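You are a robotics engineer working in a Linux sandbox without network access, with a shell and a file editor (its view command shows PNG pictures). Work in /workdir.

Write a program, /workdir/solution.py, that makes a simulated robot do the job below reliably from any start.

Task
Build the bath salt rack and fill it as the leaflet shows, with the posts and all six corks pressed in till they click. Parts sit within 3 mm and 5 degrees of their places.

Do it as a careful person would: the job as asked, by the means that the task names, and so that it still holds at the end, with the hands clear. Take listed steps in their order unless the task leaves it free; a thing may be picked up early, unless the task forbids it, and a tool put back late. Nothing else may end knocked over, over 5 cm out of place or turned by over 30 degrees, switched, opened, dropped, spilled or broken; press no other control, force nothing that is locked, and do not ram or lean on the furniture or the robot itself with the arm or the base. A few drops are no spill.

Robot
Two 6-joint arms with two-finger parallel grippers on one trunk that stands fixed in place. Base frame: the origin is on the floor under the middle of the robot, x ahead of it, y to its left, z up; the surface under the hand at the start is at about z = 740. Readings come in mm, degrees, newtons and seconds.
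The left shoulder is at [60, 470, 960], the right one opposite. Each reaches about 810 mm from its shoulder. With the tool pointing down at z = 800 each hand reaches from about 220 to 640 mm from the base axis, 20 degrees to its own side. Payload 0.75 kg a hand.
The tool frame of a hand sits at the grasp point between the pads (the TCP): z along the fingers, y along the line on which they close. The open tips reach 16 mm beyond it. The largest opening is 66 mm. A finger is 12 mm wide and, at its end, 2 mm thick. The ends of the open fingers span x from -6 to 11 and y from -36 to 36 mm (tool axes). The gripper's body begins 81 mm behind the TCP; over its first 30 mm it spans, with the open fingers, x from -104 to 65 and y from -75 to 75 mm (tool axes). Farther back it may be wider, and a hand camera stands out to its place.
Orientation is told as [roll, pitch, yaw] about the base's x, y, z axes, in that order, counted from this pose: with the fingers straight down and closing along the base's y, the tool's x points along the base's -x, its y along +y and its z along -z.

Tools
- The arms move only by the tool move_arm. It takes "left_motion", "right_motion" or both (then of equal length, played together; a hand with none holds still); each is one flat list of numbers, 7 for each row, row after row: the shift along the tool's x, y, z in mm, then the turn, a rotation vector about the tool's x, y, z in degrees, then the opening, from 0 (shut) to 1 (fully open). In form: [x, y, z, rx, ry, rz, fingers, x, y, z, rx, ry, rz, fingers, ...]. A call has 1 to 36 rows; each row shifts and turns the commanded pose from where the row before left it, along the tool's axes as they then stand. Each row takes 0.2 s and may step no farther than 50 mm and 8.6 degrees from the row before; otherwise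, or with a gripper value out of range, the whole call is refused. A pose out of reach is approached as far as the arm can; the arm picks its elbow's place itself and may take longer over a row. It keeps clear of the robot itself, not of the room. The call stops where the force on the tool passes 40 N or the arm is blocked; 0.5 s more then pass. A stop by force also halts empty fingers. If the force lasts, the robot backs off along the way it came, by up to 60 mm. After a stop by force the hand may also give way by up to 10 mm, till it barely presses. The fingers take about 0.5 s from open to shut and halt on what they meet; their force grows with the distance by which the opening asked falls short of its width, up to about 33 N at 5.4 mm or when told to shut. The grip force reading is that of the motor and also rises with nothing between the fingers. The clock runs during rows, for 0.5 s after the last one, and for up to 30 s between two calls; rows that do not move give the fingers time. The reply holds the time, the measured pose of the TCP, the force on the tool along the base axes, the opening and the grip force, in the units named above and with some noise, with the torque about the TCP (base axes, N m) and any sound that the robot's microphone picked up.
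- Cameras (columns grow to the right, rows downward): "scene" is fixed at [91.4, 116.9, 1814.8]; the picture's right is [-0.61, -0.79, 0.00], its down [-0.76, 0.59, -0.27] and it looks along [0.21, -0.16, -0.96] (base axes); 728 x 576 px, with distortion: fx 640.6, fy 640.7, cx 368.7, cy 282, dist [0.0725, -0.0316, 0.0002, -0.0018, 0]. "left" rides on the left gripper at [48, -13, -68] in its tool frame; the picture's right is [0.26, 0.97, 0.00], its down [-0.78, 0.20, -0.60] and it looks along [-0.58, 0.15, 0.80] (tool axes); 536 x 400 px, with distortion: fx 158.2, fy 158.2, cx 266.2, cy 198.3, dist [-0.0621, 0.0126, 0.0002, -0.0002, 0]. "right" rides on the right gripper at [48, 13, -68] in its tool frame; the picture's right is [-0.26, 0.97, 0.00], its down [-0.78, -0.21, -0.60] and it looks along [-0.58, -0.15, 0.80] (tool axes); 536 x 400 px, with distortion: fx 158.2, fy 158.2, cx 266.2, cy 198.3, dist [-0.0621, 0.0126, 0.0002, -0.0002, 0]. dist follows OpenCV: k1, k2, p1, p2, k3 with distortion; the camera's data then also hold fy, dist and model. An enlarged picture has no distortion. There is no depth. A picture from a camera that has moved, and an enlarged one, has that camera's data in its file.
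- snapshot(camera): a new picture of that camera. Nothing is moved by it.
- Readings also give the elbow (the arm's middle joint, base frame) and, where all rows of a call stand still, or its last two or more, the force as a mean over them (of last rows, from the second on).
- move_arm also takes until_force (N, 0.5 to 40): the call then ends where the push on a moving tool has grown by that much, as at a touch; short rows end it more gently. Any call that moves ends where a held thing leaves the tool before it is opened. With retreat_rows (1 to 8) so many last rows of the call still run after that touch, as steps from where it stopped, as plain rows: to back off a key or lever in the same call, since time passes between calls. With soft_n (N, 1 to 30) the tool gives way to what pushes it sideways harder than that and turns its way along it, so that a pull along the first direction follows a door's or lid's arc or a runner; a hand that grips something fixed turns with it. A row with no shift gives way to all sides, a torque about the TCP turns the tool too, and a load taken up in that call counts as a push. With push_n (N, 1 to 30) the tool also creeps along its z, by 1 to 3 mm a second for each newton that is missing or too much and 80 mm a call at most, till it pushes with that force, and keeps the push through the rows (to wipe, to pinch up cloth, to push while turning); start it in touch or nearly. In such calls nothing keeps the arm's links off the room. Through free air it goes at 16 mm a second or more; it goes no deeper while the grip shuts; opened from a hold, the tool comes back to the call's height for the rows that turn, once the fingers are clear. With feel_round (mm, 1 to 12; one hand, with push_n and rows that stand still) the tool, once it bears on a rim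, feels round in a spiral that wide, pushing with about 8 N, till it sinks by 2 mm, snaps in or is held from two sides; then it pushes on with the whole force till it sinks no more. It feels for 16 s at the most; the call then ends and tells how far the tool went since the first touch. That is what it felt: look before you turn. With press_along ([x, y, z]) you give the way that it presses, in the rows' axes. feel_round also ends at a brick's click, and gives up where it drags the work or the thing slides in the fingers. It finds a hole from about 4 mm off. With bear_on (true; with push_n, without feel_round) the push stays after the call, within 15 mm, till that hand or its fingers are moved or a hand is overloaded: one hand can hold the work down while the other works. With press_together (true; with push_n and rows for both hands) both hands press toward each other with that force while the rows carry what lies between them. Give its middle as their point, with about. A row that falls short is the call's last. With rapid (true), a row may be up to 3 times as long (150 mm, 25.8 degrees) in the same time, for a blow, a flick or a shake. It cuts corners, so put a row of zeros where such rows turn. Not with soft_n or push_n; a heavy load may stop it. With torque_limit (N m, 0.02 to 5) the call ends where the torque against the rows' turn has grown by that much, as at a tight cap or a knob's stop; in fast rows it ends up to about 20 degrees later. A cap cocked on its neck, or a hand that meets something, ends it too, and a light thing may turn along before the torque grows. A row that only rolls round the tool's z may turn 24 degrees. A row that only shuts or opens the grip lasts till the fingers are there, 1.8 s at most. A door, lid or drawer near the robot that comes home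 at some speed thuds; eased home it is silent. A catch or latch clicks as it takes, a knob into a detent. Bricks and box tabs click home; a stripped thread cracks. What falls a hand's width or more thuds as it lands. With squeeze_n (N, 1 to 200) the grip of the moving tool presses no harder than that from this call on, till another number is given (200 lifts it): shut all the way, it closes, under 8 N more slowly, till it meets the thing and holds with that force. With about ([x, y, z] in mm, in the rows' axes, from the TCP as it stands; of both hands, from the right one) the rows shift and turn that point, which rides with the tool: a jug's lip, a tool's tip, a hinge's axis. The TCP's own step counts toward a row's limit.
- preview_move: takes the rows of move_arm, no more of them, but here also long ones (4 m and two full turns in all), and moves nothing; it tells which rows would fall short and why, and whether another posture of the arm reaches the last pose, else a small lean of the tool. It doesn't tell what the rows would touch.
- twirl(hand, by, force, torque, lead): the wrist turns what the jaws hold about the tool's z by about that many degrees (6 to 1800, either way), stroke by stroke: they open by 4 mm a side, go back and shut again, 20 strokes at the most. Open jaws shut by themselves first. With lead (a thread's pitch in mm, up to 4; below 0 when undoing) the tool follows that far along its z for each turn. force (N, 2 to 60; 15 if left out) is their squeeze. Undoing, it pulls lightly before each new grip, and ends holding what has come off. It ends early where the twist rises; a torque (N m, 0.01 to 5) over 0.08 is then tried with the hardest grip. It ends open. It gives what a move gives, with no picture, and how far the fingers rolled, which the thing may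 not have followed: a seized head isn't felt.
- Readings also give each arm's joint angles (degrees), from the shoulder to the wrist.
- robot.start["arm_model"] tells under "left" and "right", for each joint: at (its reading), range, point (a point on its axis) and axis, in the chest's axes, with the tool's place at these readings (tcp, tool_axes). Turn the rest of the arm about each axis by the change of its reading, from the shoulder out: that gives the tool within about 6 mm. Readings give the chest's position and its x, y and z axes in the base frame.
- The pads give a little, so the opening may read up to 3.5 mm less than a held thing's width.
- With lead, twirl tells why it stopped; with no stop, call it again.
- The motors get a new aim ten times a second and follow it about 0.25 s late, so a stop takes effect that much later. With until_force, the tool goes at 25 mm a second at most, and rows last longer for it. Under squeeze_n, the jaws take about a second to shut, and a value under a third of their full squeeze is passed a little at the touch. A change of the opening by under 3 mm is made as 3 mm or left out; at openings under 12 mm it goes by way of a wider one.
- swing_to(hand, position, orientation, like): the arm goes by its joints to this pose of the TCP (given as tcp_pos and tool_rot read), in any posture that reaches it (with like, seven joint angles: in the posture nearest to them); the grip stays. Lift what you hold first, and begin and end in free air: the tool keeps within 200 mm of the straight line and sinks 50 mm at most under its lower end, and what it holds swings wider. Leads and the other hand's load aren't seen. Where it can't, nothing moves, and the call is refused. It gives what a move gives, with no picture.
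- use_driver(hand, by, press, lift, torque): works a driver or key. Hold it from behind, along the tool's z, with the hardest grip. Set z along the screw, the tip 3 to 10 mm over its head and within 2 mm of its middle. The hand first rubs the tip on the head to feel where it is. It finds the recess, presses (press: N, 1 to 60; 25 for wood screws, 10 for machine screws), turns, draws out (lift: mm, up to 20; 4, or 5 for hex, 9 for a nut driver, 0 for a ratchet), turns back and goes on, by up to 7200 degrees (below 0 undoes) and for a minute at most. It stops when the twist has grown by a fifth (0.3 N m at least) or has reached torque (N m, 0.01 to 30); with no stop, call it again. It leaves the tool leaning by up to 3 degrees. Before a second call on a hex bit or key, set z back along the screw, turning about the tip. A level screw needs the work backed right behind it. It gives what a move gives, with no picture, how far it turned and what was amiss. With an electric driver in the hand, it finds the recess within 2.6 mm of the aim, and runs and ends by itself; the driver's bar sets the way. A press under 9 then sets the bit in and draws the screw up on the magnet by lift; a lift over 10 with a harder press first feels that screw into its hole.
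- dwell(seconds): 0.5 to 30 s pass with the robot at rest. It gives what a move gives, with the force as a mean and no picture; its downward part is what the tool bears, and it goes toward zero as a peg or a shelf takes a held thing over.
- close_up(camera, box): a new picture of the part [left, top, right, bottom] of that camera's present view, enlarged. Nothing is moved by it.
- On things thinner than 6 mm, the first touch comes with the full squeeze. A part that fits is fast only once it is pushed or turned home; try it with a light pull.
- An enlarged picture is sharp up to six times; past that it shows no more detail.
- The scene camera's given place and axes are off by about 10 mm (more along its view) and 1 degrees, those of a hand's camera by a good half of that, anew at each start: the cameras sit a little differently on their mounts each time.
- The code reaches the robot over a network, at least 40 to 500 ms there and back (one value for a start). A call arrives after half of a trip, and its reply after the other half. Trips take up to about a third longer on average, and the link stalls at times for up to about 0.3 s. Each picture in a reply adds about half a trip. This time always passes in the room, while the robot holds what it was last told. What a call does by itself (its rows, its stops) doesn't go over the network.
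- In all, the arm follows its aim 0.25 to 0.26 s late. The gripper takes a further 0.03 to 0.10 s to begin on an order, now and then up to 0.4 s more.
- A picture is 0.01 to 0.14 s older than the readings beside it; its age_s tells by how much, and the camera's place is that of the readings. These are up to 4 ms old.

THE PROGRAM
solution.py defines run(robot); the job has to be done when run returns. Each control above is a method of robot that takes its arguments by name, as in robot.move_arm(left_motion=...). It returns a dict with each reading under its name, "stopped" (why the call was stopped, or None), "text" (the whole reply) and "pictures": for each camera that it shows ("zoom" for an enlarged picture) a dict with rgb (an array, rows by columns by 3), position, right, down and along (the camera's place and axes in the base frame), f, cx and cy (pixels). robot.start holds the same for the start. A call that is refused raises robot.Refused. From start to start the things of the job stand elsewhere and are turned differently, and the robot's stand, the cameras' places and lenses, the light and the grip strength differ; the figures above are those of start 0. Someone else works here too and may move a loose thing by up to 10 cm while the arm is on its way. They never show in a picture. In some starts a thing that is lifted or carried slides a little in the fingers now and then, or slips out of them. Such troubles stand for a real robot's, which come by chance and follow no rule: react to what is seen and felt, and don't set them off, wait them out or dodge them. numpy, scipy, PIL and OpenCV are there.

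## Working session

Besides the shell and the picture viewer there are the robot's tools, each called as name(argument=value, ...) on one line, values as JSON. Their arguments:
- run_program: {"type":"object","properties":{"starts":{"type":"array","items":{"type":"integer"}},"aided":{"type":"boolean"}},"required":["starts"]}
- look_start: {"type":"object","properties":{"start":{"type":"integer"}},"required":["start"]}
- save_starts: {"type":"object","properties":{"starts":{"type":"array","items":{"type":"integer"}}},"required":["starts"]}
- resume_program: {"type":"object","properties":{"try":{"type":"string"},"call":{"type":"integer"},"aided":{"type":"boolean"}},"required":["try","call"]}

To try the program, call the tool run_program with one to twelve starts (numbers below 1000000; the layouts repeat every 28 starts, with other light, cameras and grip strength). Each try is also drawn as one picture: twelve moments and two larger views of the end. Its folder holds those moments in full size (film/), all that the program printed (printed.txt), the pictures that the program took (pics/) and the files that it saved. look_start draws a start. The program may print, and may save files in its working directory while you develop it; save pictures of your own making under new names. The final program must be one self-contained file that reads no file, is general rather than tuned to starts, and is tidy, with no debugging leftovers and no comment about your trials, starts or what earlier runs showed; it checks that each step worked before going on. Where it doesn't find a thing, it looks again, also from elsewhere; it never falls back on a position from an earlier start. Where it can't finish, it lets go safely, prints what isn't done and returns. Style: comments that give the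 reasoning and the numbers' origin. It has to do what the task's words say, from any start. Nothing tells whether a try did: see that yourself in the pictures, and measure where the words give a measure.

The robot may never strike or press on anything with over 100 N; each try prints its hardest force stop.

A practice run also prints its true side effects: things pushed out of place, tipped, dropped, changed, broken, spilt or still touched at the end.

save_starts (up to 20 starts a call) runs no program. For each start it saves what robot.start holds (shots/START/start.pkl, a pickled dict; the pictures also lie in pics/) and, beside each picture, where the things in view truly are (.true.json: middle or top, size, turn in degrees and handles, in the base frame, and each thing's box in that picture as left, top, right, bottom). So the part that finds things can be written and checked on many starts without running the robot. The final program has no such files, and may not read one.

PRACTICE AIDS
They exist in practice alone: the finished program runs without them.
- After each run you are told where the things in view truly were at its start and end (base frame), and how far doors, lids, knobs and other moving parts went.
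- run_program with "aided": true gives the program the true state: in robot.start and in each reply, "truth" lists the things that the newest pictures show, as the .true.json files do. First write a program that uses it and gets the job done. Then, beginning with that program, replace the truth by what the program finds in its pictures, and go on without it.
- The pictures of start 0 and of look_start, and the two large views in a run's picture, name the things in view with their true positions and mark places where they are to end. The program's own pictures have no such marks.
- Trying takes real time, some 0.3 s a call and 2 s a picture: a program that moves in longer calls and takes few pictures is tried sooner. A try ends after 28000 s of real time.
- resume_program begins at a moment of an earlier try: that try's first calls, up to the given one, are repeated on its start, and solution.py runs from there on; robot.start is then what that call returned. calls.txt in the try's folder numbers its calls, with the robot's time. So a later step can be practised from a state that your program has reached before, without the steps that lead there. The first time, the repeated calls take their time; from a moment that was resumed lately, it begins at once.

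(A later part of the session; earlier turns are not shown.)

```bash
cd /workdir && ls -la . src dev exp && wc -l src/*.py dev/*.py exp/*.py
```

```text
.:
total 112
drwxr-xr-x 10 agent agent  4096 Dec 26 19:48 .
drwxr-xr-x 22 root  root   4096 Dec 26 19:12 ..
drwxr-xr-x  2 agent agent  4096 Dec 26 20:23 __pycache__
drwxr-xr-x  2 agent agent  4096 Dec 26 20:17 dev
drwxr-xr-x  2 agent agent  4096 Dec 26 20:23 exp
-rwxr-xr-x  1 agent agent   182 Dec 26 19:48 mk.sh
drwxr-xr-x  2 agent agent  4096 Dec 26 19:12 pics
drwxr-xr-x 32 agent agent  4096 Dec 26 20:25 runs
drwxr-xr-x 30 agent agent  4096 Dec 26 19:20 shots
-rw-r--r--  1 agent agent 65453 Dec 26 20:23 solution.py
drwxr-xr-x  2 agent agent  4096 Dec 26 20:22 src
drwxr-xr-x  3 agent agent  4096 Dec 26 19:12 start0

dev:
total 5836
drwxr-xr-x  2 agent agent    4096 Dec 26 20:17 .
drwxr-xr-x 10 agent agent    4096 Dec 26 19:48 ..
-rw-r--r--  1 agent agent     931 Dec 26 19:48 aid.py
-rw-r--r--  1 agent agent    1007 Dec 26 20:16 cal1.py
-rw-r--r--  1 agent agent    1654 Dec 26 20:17 cal2.py
-rw-r--r--  1 agent agent    2063 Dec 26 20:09 debug.py
-rw-r--r--  1 agent agent    1426 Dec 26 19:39 fit0.py
-rw-r--r--  1 agent agent  102964 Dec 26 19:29 left_m.png
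-rw-r--r--  1 agent agent    1752 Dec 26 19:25 lib0.py
-rw-r--r--  1 agent agent    1344 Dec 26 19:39 lib1.py
-rw-r--r--  1 agent agent 2628030 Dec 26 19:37 m0.png
-rw-r--r--  1 agent agent 3061742 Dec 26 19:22 m1.png
-rw-r--r--  1 agent agent     768 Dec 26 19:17 mont.py
-rw-r--r--  1 agent agent     346 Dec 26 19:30 rect.py
-rw-r--r--  1 agent agent  101143 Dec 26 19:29 right_m.png
-rw-r--r--  1 agent agent     716 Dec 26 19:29 t1.py
-rw-r--r--  1 agent agent     832 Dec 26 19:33 t2.py
-rw-r--r--  1 agent agent    4718 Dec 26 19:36 t3.py
-rw-r--r--  1 agent agent    3051 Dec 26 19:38 t4.py
-rw-r--r--  1 agent agent     844 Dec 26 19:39 t5.py
-rw-r--r--  1 agent agent     667 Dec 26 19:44 t6.py

exp:
total 52
drwxr-xr-x  2 agent agent 4096 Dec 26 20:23 .
drwxr-xr-x 10 agent agent 4096 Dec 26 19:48 ..
-rw-r--r--  1 agent agent 1455 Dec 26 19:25 e1.py
-rw-r--r--  1 agent agent 1394 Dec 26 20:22 e10.py
-rw-r--r--  1 agent agent 1164 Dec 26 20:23 e11.py
-rw-r--r--  1 agent agent  959 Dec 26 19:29 e2.py
-rw-r--r--  1 agent agent 1485 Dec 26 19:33 e3.py
-rw-r--r--  1 agent agent 1457 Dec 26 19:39 e4.py
-rw-r--r--  1 agent agent 3300 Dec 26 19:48 e5.py
-rw-r--r--  1 agent agent 1019 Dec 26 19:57 e6.py
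-rw-r--r--  1 agent agent  919 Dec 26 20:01 e7.py
-rw-r--r--  1 agent agent 2168 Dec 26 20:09 e8.py
-rw-r--r--  1 agent agent 1656 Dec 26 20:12 e9.py

src:
total 84
drwxr-xr-x  2 agent agent  4096 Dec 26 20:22 .
drwxr-xr-x 10 agent agent  4096 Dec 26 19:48 ..
-rw-r--r--  1 agent agent  2448 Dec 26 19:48 10_geom.py
-rw-r--r--  1 agent agent  8221 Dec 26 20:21 20_shapes.py
-rw-r--r--  1 agent agent 11515 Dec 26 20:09 30_vision.py
-rw-r--r--  1 agent agent  2694 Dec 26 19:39 40_kin.py
-rw-r--r--  1 agent agent  3288 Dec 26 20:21 45_gripper.py
-rw-r--r--  1 agent agent 10260 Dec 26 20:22 50_hand.py
-rw-r--r--  1 agent agent  9751 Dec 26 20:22 60_world.py
-rw-r--r--  1 agent agent 13118 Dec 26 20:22 70_handling.py
    90 src/10_geom.py
   177 src/20_shapes.py
   205 src/30_vision.py
    48 src/40_kin.py
    68 src/45_gripper.py
   201 src/50_hand.py
   183 src/60_world.py
   242 src/70_handling.py
    17 dev/aid.py
    17 dev/cal1.py
    27 dev/cal2.py
    40 dev/debug.py
    26 dev/fit0.py
    36 dev/lib0.py
    23 dev/lib1.py
    14 dev/mont.py
     6 dev/rect.py
    18 dev/t1.py
    16 dev/t2.py
    93 dev/t3.py
    54 dev/t4.py
    14 dev/t5.py
    10 dev/t6.py
    27 exp/e1.py
    21 exp/e10.py
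    18 exp/e11.py
    18 exp/e2.py
    20 exp/e3.py
    27 exp/e4.py
    47 exp/e5.py
    20 exp/e6.py
    16 exp/e7.py
    34 exp/e8.py
    26 exp/e9.py
  1899 total
```

```bash
cd /workdir && cat src/10_geom.py src/20_shapes.py
```

```text
import numpy as np
import cv2
from scipy.spatial import ConvexHull

# ----------------------------------------------------------------------------------------------
# Geometry.  Poses are 4 x 4 matrices; lengths are in mm, angles in degrees unless said otherwise.
# ----------------------------------------------------------------------------------------------
X, Y, Z = np.eye(3)
FINGERS_DOWN = np.diag([-1.0, 1.0, -1.0])       # the tool's axes at roll = pitch = yaw = 0


def norm(v):
    return float(np.linalg.norm(v))


def unit(v):
    return np.asarray(v, float) / np.maximum(np.linalg.norm(v, axis=-1, keepdims=True), 1e-9)


def wrap(angle, period=360.0):
    return (angle + period / 2) % period - period / 2


def turn(vector):
    """Rotation matrix of a rotation vector in degrees."""
    return cv2.Rodrigues(np.radians(np.asarray(vector, float)))[0]


def turn_of(R):
    """Rotation vector, in degrees, of a rotation matrix."""
    return np.degrees(cv2.Rodrigues(np.ascontiguousarray(R[:3, :3]))[0].ravel())


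def turn_between(a, b):
    """The least rotation that takes direction a to direction b."""
    axis = np.cross(a, b)
    return turn(unit(axis) * np.degrees(np.arctan2(norm(axis), np.dot(a, b))))


def angle_between(a, b):
    return float(np.degrees(np.arctan2(norm(np.cross(a, b)), np.dot(a, b))))


def heading(v):
    return float(np.degrees(np.arctan2(v[1], v[0])))


def toward(azimuth):
    return np.array([np.cos(np.radians(azimuth)), np.sin(np.radians(azimuth)), 0.0])


def pose(p=(0, 0, 0), R=None):
    T = np.eye(4)
    T[:3, 3] = p
    if R is not None:
        T[:3, :3] = R
    return T


def inverse(T):
    return pose(-T[:3, :3].T @ T[:3, 3], T[:3, :3].T)


def apply(T, points):
    return np.asarray(points, float) @ T[:3, :3].T + T[:3, 3]


def shifted(T, by):
    return pose(by) @ T


def turned_about(R, point):
    return pose(point - R @ point, R)


def nudged(T, step):
    """T shifted by step[:3] and turned about its own origin by step[3:], both in the outer frame."""
    return pose(T[:3, 3] + step[:3], turn(step[3:]) @ T[:3, :3])


def difference(A, B):
    """The step that nudges B onto A."""
    return np.r_[A[:3, 3] - B[:3, 3], turn_of(A[:3, :3] @ B[:3, :3].T)]


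def tool_pose(p, azimuth, tilt):
    """The tool at p with its jaws level, its fingers leaning by tilt from straight down toward azimuth."""
    return pose(p, turn(azimuth * Z) @ turn(-tilt * Y) @ FINGERS_DOWN)


# ----------------------------------------------------------------------------------------------
# The things.  Sizes are those of the kit, measured in enlarged pictures.  Flat things have their
# origin under their middle and their y along their length; round ones have it at their lower end.
# ----------------------------------------------------------------------------------------------
TABLE_Z = 740.0
FOOT_SIZE = (76.0, 262.0, 19.5)
RAIL_SIZE = (42.0, 262.0, 10.0)
POST_Y = (120.0, -120.0)
TUBE_Y = (90.0, 54.0, 18.0, -18.0, -54.0, -90.0)     # left to right, seen from the label (at -x)
COLOURS = ('red', 'orange', 'yellow', 'green', 'blue', 'purple')    # the leaflet's order of them
TUBE_HOLE_R, PEG_HOLE_R, CORK_HOLE_R = 12.75, 4.45, 9.55
POST_R, PEG_R, POST_LOW, POST_HIGH, POST_LENGTH = 8.0, 4.0, 11.0, 66.0, 84.0
TUBE_R, TUBE_LENGTH = 12.0, 110.0
CORK_R, PLUG_R, PLUG_LENGTH, CORK_LENGTH = 13.0, 9.2, 11.0, 24.0
PLATE = 7.0                                     # thickness of both boards
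CORK_STRIP_TOP, TUBE_STRIP_TOP, RAIL_REST = 21.0, 33.0, 19.3
CORK_HOLES = [(x, y) for x in (-70.0, -10.0) for y in (100.0, 40.0, -20.0)]
POST_HOLES = [(-70.0, -90.0), (-10.0, -90.0)]
RAIL_ON_BOARD = (67.0, 0.0, RAIL_REST)
TUBE_HOLES = [(x, y) for x in (-45.0, 45.0) for y in (80.0, 0.0, -80.0)]
ON_TABLE = ('foot', 'cork board', 'tube board')
SPACING = 3.0                                   # between the points at which edges are looked for


class Shape:
    """A thing's solids (for hiding and collisions) and its edges (for finding it in pictures)."""

    def __init__(self):
        self.boxes, self.drums = [], []
        self.fixed = np.zeros((0, 4, 3))        # per edge point: place, tangent, both faces' normals
        self.height = 0.0

    @property
    def radius(self):
        """Of a ball round the middle that holds it."""
        flat = max([norm(np.abs(m[:2]) + h[:2]) for m, h in self.boxes] + [drum[3] for drum in self.drums])
        return np.hypot(flat, self.height / 2)

    def _edge(self, points, tangents, first, second):
        rows = np.stack(np.broadcast_arrays(points, tangents, first, second), axis=1)
        self.fixed = np.concatenate([self.fixed, rows])

    def line(self, a, b, first, second):
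        a, b = np.asarray(a, float), np.asarray(b, float)
        n = max(2, int(norm(b - a) / SPACING))
        self._edge(a + (np.arange(n)[:, None] + 0.5) / n * (b - a), unit(b - a), first, second)
        return self

    def circle(self, x, y, z, radius, cap, wall=1.0):
        """The edge between a face with normal cap * z and a wall that faces out (1) or in (-1)."""
        a = np.linspace(0, 2 * np.pi, int(max(16, 3 * radius)), endpoint=False)
        out = np.c_[np.cos(a), np.sin(a), 0 * a]
        self._edge((x, y, z) + radius * out, np.cross(Z, out), cap * Z, wall * out)
        return self

    def box(self, x, y, z, size, edges=True):
        half = np.array(size) / 2
        middle = np.array([x, y, z + half[2]])
        self.boxes.append((middle, half))
        self.height = max(self.height, z + size[2])
        for i in range(3 * edges):
            along, a, b = np.roll(np.eye(3), -i, axis=0)
            for first in (a, -a):
                for second in (b, -b):
                    corner = middle + half * (first + second)
                    self.line(corner - half * along, corner + half * along, first, second)
        return self

    def drum(self, low, high, radius, low_radius=None, caps=(-1, 1)):
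        low_radius = low_radius or radius
        self.drums.append((low, high, low_radius, radius))
        self.height = max(self.height, high)
        for cap in caps:
            self.circle(0, 0, high if cap > 0 else low, radius if cap > 0 else low_radius, cap)
        return self

    def edges(self, eye):
        """The edge points that face the eye: place, tangent, the way out, and whether an outline."""
        place, tangent, first, second = self.fixed.transpose(1, 0, 2)
        facing = [np.sum((eye - place) * n, axis=1) > 0 for n in (first, second)]
        keep = facing[0] | facing[1]
        parts = [(place[keep], tangent[keep], (first + second)[keep], (facing[0] ^ facing[1])[keep])]
        away = norm(eye[:2])
        for low, high, low_radius, radius in self.drums:
            if away > 1.05 * max(radius, low_radius):
                n = max(4, int((high - low) / 2))
                s = (np.arange(n)[:, None] + 0.5) / n
                for side in (1, -1):
                    out = toward(heading(eye) + side * np.degrees(np.arccos(radius / away)))
                    a, b = low * Z + low_radius * out, high * Z + radius * out
                    parts.append((a + s * (b - a), 0 * s + unit(b - a), 0 * s + out, np.ones(n, bool)))
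        return [np.concatenate(column) for column in zip(*parts)]

    def hit(self, eye, rays, grow=0.0):
        """For each ray eye + t * ray, the t at which it first meets a solid, or infinity."""
        first = np.full(len(rays), np.inf)
        rays = np.where(np.abs(rays) < 1e-9, 1e-9, rays)
        spans = []
        for middle, half in self.boxes:
            a, b = (middle - half - grow - eye) / rays, (middle + half + grow - eye) / rays
            spans.append((np.minimum(a, b).max(axis=1), np.maximum(a, b).min(axis=1)))
        for low, high, low_radius, radius in self.drums:
            flat = np.sum(rays[:, :2] ** 2, axis=1)
            near = -(rays[:, :2] @ eye[:2]) / flat
            room = near ** 2 - (eye[:2] @ eye[:2] - ((radius + low_radius) / 2 + grow) ** 2) / flat
            half = np.where(room > 0, np.sqrt(np.abs(room)), -1.0)
            a, b = (low - grow - eye[2]) / rays[:, 2], (high + grow - eye[2]) / rays[:, 2]
            spans.append((np.maximum(near - half, np.minimum(a, b)), np.minimum(near + half, np.maximum(a, b))))
        for enter, leave in spans:
            first = np.where((enter < leave) & (enter > 0), np.minimum(first, enter), first)
        return first

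    def distance(self, points):
        """How far each point lies outside the solids (negative inside)."""
        gaps = [np.abs(points - middle) - half for middle, half in self.boxes]
        for low, high, _, radius in self.drums:
            gaps.append(np.c_[np.hypot(points[:, 0], points[:, 1]) - radius,
                              np.abs(points[:, 2] - (low + high) / 2) - (high - low) / 2])
        return np.min([np.linalg.norm(np.maximum(g, 0), axis=1) + np.minimum(g.max(axis=1), 0)
                       for g in gaps], axis=0)


def holed_bar(size):
    shape = Shape().box(0, 0, 0, size)
    for y in TUBE_Y + POST_Y:
        shape.circle(0, y, size[2], TUBE_HOLE_R if y in TUBE_Y else PEG_HOLE_R, 1, -1)
    return shape


def cork_board():
    shape = Shape().box(0, 0, 0, (200, 266, PLATE))
    for x, _ in POST_HOLES:
        shape.box(x, 5, PLATE, (36, 234, CORK_STRIP_TOP - PLATE))
    for x, y in CORK_HOLES:
        shape.circle(x, y, CORK_STRIP_TOP, CORK_HOLE_R, 1, -1)
    for y in (72, -72):
        shape.box(RAIL_ON_BOARD[0], y, PLATE, (54, 10, RAIL_REST - PLATE), edges=False)
    return shape


def tube_board():
    shape = Shape().box(0, 0, 0, (200, 262, PLATE))
    for x in (-45, 45):
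        shape.box(x, 0, PLATE, (44, 220, TUBE_STRIP_TOP - PLATE))
    return shape


SHAPES = {
    'foot': holed_bar(FOOT_SIZE),
    'rail': holed_bar(RAIL_SIZE),
    'cork board': cork_board(),
    'tube board': tube_board(),
    'post': Shape().drum(0, POST_LOW, PEG_R, caps=(-1,)).drum(POST_LOW, POST_HIGH, POST_R)
                   .drum(POST_HIGH, POST_LENGTH, PEG_R, caps=()),
    'tube': Shape().drum(0, TUBE_LENGTH, TUBE_R),
    'cork': Shape().drum(0, PLUG_LENGTH, PLUG_R, 8.5, caps=(-1,)).drum(PLUG_LENGTH, CORK_LENGTH, CORK_R),
}


class Thing:
    def __init__(self, kind, T, on=None, name=None, shape=None):
        self.kind, self.name, self.T = kind, name or kind, T
        self.on = on                            # the big thing that it sits on, if any
        self.shape = shape or SHAPES[kind]

    def at(self, x, y, z):
        return apply(self.T, (x, y, z))

    @property
    def axis(self):
        return self.T[:3, 2]

    @property
    def middle(self):
        return self.at(0, 0, self.shape.height / 2)
```

```bash
cd /workdir && cat src/30_vision.py src/40_kin.py src/45_gripper.py
```

```text
# ----------------------------------------------------------------------------------------------
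# Seeing.  A thing is found by laying its edges on those of a picture.
# ----------------------------------------------------------------------------------------------
class Picture:
    def __init__(self, data):
        self.rgb = np.asarray(data['rgb'], np.float32)
        self.size = np.array(self.rgb.shape[1::-1])
        self.focal = np.array([data['f'], data.get('fy', data['f'])])
        self.centre = np.array([data['cx'], data['cy']])
        self.dist = np.asarray(data.get('dist', np.zeros(5)), float)
        axes = np.linalg.svd(np.c_[data['right'], data['down'], data['along']])
        self.T = pose(data['position'], axes[0] @ axes[2])      # corrected by whoever knows better
        self.blind = np.zeros(self.rgb.shape[:2], np.float32)   # 1 where the fingers are
        self.smooth = cv2.GaussianBlur(self.rgb, (0, 0), 0.9)
        # Green over red tells the red table from all else, in light and in shadow alike.
        self.pale = np.log((self.smooth[..., 1] + 12) / (self.smooth[..., 0] + 12))
        layers = np.dstack([self.smooth, self.pale])
        self.slopes = [cv2.Sobel(layers, -1, dx, 1 - dx, ksize=3) / 8 for dx in (1, 0)]
        self.light = cv2.GaussianBlur(self.rgb.mean(axis=2), (0, 0), 3.0) + 12

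    @property
    def eye(self):
        return self.T[:3, 3]

    def project(self, points):
        """Pixels of points; far outside the picture for those that lie behind or beside the lens."""
        p = (np.asarray(points, float) - self.eye) @ self.T[:3, :3]
        x, y = np.moveaxis(p[..., :2] / np.maximum(p[..., 2:], 1e-3), -1, 0)
        k1, k2, p1, p2, k3 = self.dist
        r2 = np.minimum(x * x + y * y, 1.5 * np.sum((self.size / 2 / self.focal) ** 2))
        radial = 1 + r2 * (k1 + r2 * (k2 + r2 * k3))
        bent = np.stack([x * radial + 2 * p1 * x * y + p2 * (r2 + 2 * x * x),
                         y * radial + 2 * p2 * x * y + p1 * (r2 + 2 * y * y)], axis=-1)
        return np.where(p[..., 2:] > 5, np.clip(bent * self.focal + self.centre, -9e3, 9e3), -9e3)

    def rays(self, pixels):
        K = np.array([[self.focal[0], 0, self.centre[0]], [0, self.focal[1], self.centre[1]], [0, 0, 1]])
        flat = cv2.undistortPoints(np.asarray(pixels, float).reshape(-1, 1, 2), K, self.dist)[:, 0]
        return np.c_[flat, np.ones(len(flat))] @ self.T[:3, :3].T

    @staticmethod
    def sample(layer, pixels, outside=0.0):
        grid = np.asarray(pixels, np.float32)
        flat = grid if grid.ndim == 3 else grid.reshape(-1, 1, 2)
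        out = cv2.remap(layer, flat, None, cv2.INTER_LINEAR, borderValue=(outside,) * 4)
        return out.reshape(grid.shape[:-1] + layer.shape[2:])

    def shows(self, pixels, margin=3):
        inside = np.all((pixels > margin) & (pixels < self.size - 1 - margin), axis=-1)
        return inside & (self.sample(self.blind, pixels) < 0.5)


def first_hit(things, eye, rays, grow=0.0):
    first = np.full(len(rays), np.inf)
    for thing in things:
        first = np.minimum(first, thing.shape.hit(apply(inverse(thing.T), eye), rays @ thing.T[:3, :3], grow))
    return first


class Edges:
    """The edge points of some things that a picture should show, and what it shows around them."""

    def __init__(self, picture, things, others):
        self.picture, parts, eye = picture, [], picture.eye
        for thing in things:
            place, tangent, out, outline = thing.shape.edges(apply(inverse(thing.T), eye))
            R = thing.T[:3, :3].T
            parts.append((apply(thing.T, place), tangent @ R, out @ R, outline,
                          (place[:, 2] < 0.1) & (thing.kind in ON_TABLE)))
        place, tangent, out, outline, low = [np.concatenate(column) for column in zip(*parts)]
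        pixels = picture.project(place)
        keep = picture.shows(pixels) if len(place) else np.zeros(0, bool)
        rays = place[keep] - eye
        keep[keep] = (first_hit(things, eye, rays, -0.3) > 0.995) & (first_hit(others, eye, rays, 0.5) > 0.98)
        self.place, self.pixels, self.count = place[keep], pixels[keep], int(keep.sum())
        along = picture.project(self.place + 0.1 * tangent[keep]) - self.pixels
        # Points that crowd together in the picture tell no more than one in every three pixels.
        self.weight = np.minimum(1, np.linalg.norm(along, axis=1) * 10 * SPACING / 3)
        # An edge that lies on the table is lost in its own shadow: good to search by, but not to measure.
        self.weight *= np.where(low[keep], 0.15, 1.0)
        self.normal = unit(along) @ np.array([[0.0, 1], [-1, 0]])
        outward = picture.project(self.place + 0.1 * out[keep]) - self.pixels
        self.normal *= np.where(np.sum(outward * self.normal, axis=1) < 0, -1, 1)[:, None]
        beyond = self.place + 1.5 * unit(out[keep]) - eye
        self.on_table = outline[keep] & np.isinf(first_hit(list(things) + list(others), eye, beyond))

    def jacobian(self, pivot):
        """Pixels across each edge per mm of shift and per degree of turn about the pivot."""
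        shift = np.stack([np.sum((self.picture.project(self.place + 0.1 * axis) - self.pixels) * self.normal, axis=1)
                          for axis in np.eye(3)], axis=1) * 10
        return np.c_[shift, np.radians(np.cross(self.place - pivot, shift))]

    def profiles(self, offsets):
        """At these offsets across each edge: the slope along it, and how much of an edge it is (0..1)."""
        picture = self.picture
        grid = self.pixels[:, None] + offsets[None, :, None] * self.normal[:, None]
        gx, gy = [picture.sample(layer, grid) for layer in picture.slopes]
        nx, ny = self.normal[:, 0, None, None], self.normal[:, 1, None, None]
        across, along = gx * nx + gy * ny, gy * nx - gx * ny
        slope = np.linalg.norm(across[..., :3], axis=-1)
        clean = np.maximum(slope - 1.5 * np.linalg.norm(along[..., :3], axis=-1), 0)
        contrast = clean / picture.sample(picture.light, grid, 255.0)
        reddening = np.maximum(-across[..., 3] - 1.5 * np.abs(along[..., 3]), 0)
        # Half marks go to a slope of 4 % of the brightness a pixel, about four times the grain.
        strength = contrast ** 2 / (contrast ** 2 + 0.04 ** 2)
        to_red = reddening ** 2 / (reddening ** 2 + 0.06 ** 2)
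        strength = np.where(self.on_table[:, None], 0.5 * strength + 0.5 * to_red, strength)
        seen = picture.shows(grid, 1)
        return slope * seen, strength * seen

    def nearest(self, reach):
        """Offset and strength of the best edge within reach of each point."""
        offsets = np.arange(-reach - 0.5, reach + 0.6, 0.5)
        slope, strength = self.profiles(offsets)
        before, here, after = slope[:, :-2], slope[:, 1:-1], slope[:, 2:]
        strength = np.where((here > before) & (here >= after), strength[:, 1:-1], 0)
        best = np.argmax(strength * np.exp(-(offsets[1:-1] / reach) ** 2), axis=1)
        a, b, c, strength = [v[np.arange(self.count), best] for v in (before, here, after, strength)]
        return offsets[best + 1] + 0.25 * np.clip((c - a) / np.maximum(2 * b - a - c, 1e-6), -1, 1), strength


class Fit:
    """Moves things as one rigid body until their edges lie on those of the pictures.

    spread: the doubt about their pose, as a 6 x 6 matrix whose columns are one-sigma steps about the pivot.
    The things get their new poses; move is the rigid motion that they made, match the share of
    their edges that was found, and doubt what is left of the spread, as a covariance.
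    """
    random = np.random.default_rng(0)

    def __init__(self, pictures, things, others, pivot, spread, search=True):
        self.pictures, self.things, self.others = pictures, things, others
        self.pivot, self.spread = np.asarray(pivot, float), spread
        self.began = [thing.T for thing in things]
        self.state = np.zeros(spread.shape[1])
        self.move, self.match, self.count = np.eye(4), 0.0, 0
        self.doubt = spread @ spread.T
        scatter = np.eye(len(self.state))
        for _ in range(4 * search):
            scatter = self._search(scatter)
            if scatter is None:
                break
        for reach in (3.0, 2.5, 2.0, 1.5, 1.5):
            self._polish(reach)

    def _set(self, state):
        self.state = state
        self.move = nudged(pose(self.pivot), self.spread @ state) @ pose(-self.pivot)
        for thing, T in zip(self.things, self.began):
            thing.T = self.move @ T

    def _edges(self):
        views = [e for e in (Edges(p, self.things, self.others) for p in self.pictures) if e.count]
        if sum(e.count for e in views) < 10:
            return [], None, None
        pivot = apply(self.move, self.pivot)
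        return (views, np.concatenate([e.jacobian(pivot) for e in views]) @ self.spread,
                np.concatenate([e.weight for e in views]))

    def _search(self, scatter):
        """Tries many poses at once on the edge profiles and narrows down round the best of them."""
        views, J, weight = self._edges()
        if not views:
            return None
        sway = np.sqrt(np.mean(np.sum((J @ scatter) ** 2, axis=1)))
        if sway < 1.0:
            return None
        reach = int(min(80, 3 * sway + 4))
        profile = np.concatenate([e.profiles(np.arange(-reach, reach + 1.0))[1] for e in views])
        some = self.random.choice(len(J), min(len(J), 300), replace=False, p=weight / weight.sum())
        J, profile, mean = J[some], profile[some].astype(np.float32), np.zeros(len(self.state))
        for _ in range(2):
            # The profiles are widened to the gaps between the trials, so that none falls through.
            width = max(1.0, 0.25 * np.sqrt(np.mean(np.sum((J @ scatter) ** 2, axis=1))))
            wide = cv2.dilate(profile, np.ones((1, 2 * int(width / 2) + 1), np.uint8))
            wide = np.pad(cv2.GaussianBlur(wide, (2 * int(2 * width) + 1, 1), 0.7 * width), ((0, 0), (1, 1)))
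            trials = mean + self.random.standard_normal((3000, len(mean))) @ scatter.T
            column = np.clip(np.rint(trials @ J.T).astype(int) + reach + 1, 0, 2 * reach + 2)
            score = wide[np.arange(len(J)), column].mean(axis=1)
            score -= 0.004 * np.sum((self.state + trials) ** 2, axis=1)
            best = trials[np.argsort(-score)[:30]]
            mean = best[:6].mean(axis=0)
            scatter = np.linalg.cholesky((best - mean).T @ (best - mean) / len(best) + 0.03 * scatter @ scatter.T)
        self._set(self.state + mean)
        return scatter

    def _polish(self, reach):
        views, J, weight = self._edges()
        if not views:
            self.match = self.count = 0
            return
        offset, strength = [np.concatenate(v) for v in zip(*[e.nearest(reach) for e in views])]
        step = np.zeros(len(self.state))
        for _ in range(4):
            miss = offset - J @ step
            # Neighbours share their errors, so each point counts as if it were off by a whole pixel.
            w = weight * strength / (1 + (miss / (0.4 * reach)) ** 2) ** 2
            H = J.T @ (J * w[:, None]) + np.eye(len(step))
            step = np.linalg.solve(H, J.T @ (w * offset) - self.state)
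        self._set(self.state + step)
        self.count = float(weight.sum())
        self.match = float(np.sum(weight * (strength > 0.25) * (np.abs(miss) < 1.0)) / self.count)
        self.doubt = self.spread @ np.linalg.inv(H) @ self.spread.T


# ----------------------------------------------------------------------------------------------
# The arms: waist, shoulder and elbow, then a wrist whose three axes meet in one point.
# ----------------------------------------------------------------------------------------------
class Linkage:
    """Kinematics of an arm.  Both arms' angles count the same way here: right-handed about +z or +y."""
    CRANK = np.degrees(np.arctan2(60, 300))     # the elbow sits 60 mm ahead of the upper arm's 300 mm line

    def __init__(self, model, chest):
        points = np.array(model['point'])
        self.shoulder = points[1] + chest
        self.upper, self.fore = norm(points[3] - points[1]), norm(points[5] - points[3])
        self.hand = norm(np.array(model['tcp']) - points[5])
        self.limits = np.delete(np.array(model['range']), 2, axis=0)    # the third joint is a dummy

    def frames(self, q):
        """The tool's pose, and a point and an axis for each joint."""
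        waist = turn(q[0] * Z)
        elbow = self.shoulder + waist @ turn((q[1] + self.CRANK) * Y) @ Z * self.upper
        fore = waist @ turn((q[1] + q[2]) * Y)
        wrist = elbow + fore[:, 2] * self.fore
        rolled = fore @ turn(q[3] * Z)
        R = rolled @ turn(q[4] * Y) @ turn(q[5] * Z)
        return (pose(wrist + R[:, 2] * self.hand, R), np.array([self.shoulder] * 2 + [elbow] + [wrist] * 3),
                np.array([Z, waist[:, 1], waist[:, 1], fore[:, 2], rolled[:, 1], R[:, 2]]))

    def forward(self, q):
        return self.frames(q)[0]

    def jacobian(self, q, point=None):
        """Motion of the point (mm) and turn of the tool (radians) for each radian of each joint."""
        T, points, axes = self.frames(q)
        return np.r_[np.cross(axes, (T[:3, 3] if point is None else point) - points).T, axes.T]

    def stretch(self, T):
        return norm(T[:3, 3] - T[:3, 2] * self.hand - self.shoulder)

    def angles(self, T):
        """The joint angles for a tool pose, elbow up; beyond its reach the arm just points there."""
        wrist = T[:3, 3] - T[:3, 2] * self.hand - self.shoulder
        d = min(norm(wrist), self.upper + self.fore - 0.1)
        rise = np.degrees(np.arccos((self.upper ** 2 + d ** 2 - self.fore ** 2) / (2 * self.upper * d)))
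        drop = np.degrees(np.arccos((self.fore ** 2 + d ** 2 - self.upper ** 2) / (2 * self.fore * d)))
        lean = angle_between(Z, wrist)
        M = (turn(heading(wrist) * Z) @ turn((lean + drop) * Y)).T @ T[:3, :3]
        return np.array([heading(wrist), lean - rise - self.CRANK, rise + drop + self.CRANK,
                         heading(M[:, 2]), angle_between(Z, M[:, 2]), heading((-M[2, 0], M[2, 1]))])


# The gripper in its tool frame.  The fingers were triangulated in the hand cameras' pictures; y counts
# from a finger's pad.  The other parts are boxes (x, y, z ranges) round what the scene camera shows.
FULL_OPENING = 66.0
TIP_Z, TIP_X = 16.3, (-2.2, 7.6)
PAD_X = sum(TIP_X) / 2
FINGER_PARTS = [
    [(x, y, TIP_Z) for x in TIP_X for y in (0, 2.1)] + [(x, y, -40) for x in (-23, 19) for y in (5, 26.5)],
    [(x, y, z) for x, z in ((19, -40), (26, -47), (26, -57), (17, -81), (-23, -40), (-27, -54), (-22, -81))
     for y in (6, 27)]]
FINGER_EDGES = [((TIP_X[1], 0, TIP_Z), (TIP_X[0], 0, TIP_Z)), ((TIP_X[0], 0, TIP_Z), (-23.5, 6, -42.7)),
                ((TIP_X[1], 2.1, TIP_Z), (18.2, 24.6, -35.7))]
BODY_PARTS = [((-38, 30), (-75, 75), (-112, -81)),       # the fingers' slide
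              ((-32, 32), (-32, 32), (-230, -112)),      # motor and wrist
              ((-106, -32), (-25, 25), (-160, -96))]     # the bracket opposite the camera
CAMERA_BOX = ((42, 68), (-12, 12), (-90, -62))           # y from the camera's own place


def finger_points(points, width, side):
    points = np.array(points, float)
    points[..., 1] = side * (points[..., 1] + width / 2)
    return points


def finger_outline(width):
    """The fingers' edges that stand out against the background, as a thing that can be fitted."""
    shape = Shape()
    for side in (1, -1):
        for a, b in finger_points(FINGER_EDGES, width, side):
            shape.line(a, b, X - Z, X - Z)
    return Thing('fingers', np.eye(4), shape=shape)


def finger_mask(picture, tool, width, margin):
    """1 for the pixels whose rays meet a finger that is grown by the margin."""
    step = 4
    columns, rows = [np.arange(step / 2 - 0.5, n, step) for n in picture.size]
    rays = picture.rays(np.stack(np.meshgrid(columns, rows), axis=-1)) @ tool[:3, :3]
    eye, mask = apply(inverse(tool), picture.eye), np.zeros(len(rays), bool)
    for side in (1, -1):
        for part in FINGER_PARTS:
            planes = ConvexHull(finger_points(part, width, side)).equations
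            closing = rays @ planes[:, :3].T
            t = (margin - planes[:, 3] - planes[:, :3] @ eye) / np.where(closing == 0, 1e-9, closing)
            enter, leave = np.where(closing < 0, t, 0).max(axis=1), np.where(closing >= 0, t, np.inf).min(axis=1)
            mask |= np.maximum(enter, 0) < leave
    return cv2.resize(mask.reshape(len(rows), -1).astype(np.float32), tuple(picture.size))


def lattice(ranges, step):
    """Points on the faces of a box."""
    grid = np.stack(np.meshgrid(*[np.linspace(a, b, int(np.ceil((b - a) / step)) + 1) for a, b in ranges]), -1)
    grid = grid.reshape(-1, 3)
    return grid[np.any((grid == grid.min(axis=0)) | (grid == grid.max(axis=0)), axis=1)]


def finger_cloud():
    """Points on the outside of a finger, closer together toward its tip."""
    points = []
    for z in (TIP_Z, 13, 9, 5, 0, -6, -13, -21, -30, -40):
        s = (TIP_Z - z) / (TIP_Z + 40)
        low, high = np.array([TIP_X[0], 0]) + s * np.array([-21, 5]), np.array([TIP_X[1], 2.1]) + s * np.array([11.5, 24.4])
        points += [(x, y, z) for x in np.linspace(low[0], high[0], 3) for y in (low[1], high[1])]
    return np.r_[points, lattice(((-27, 26), (6, 27), (-81, -50)), 18)]


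FINGER_CLOUD = finger_cloud()
```

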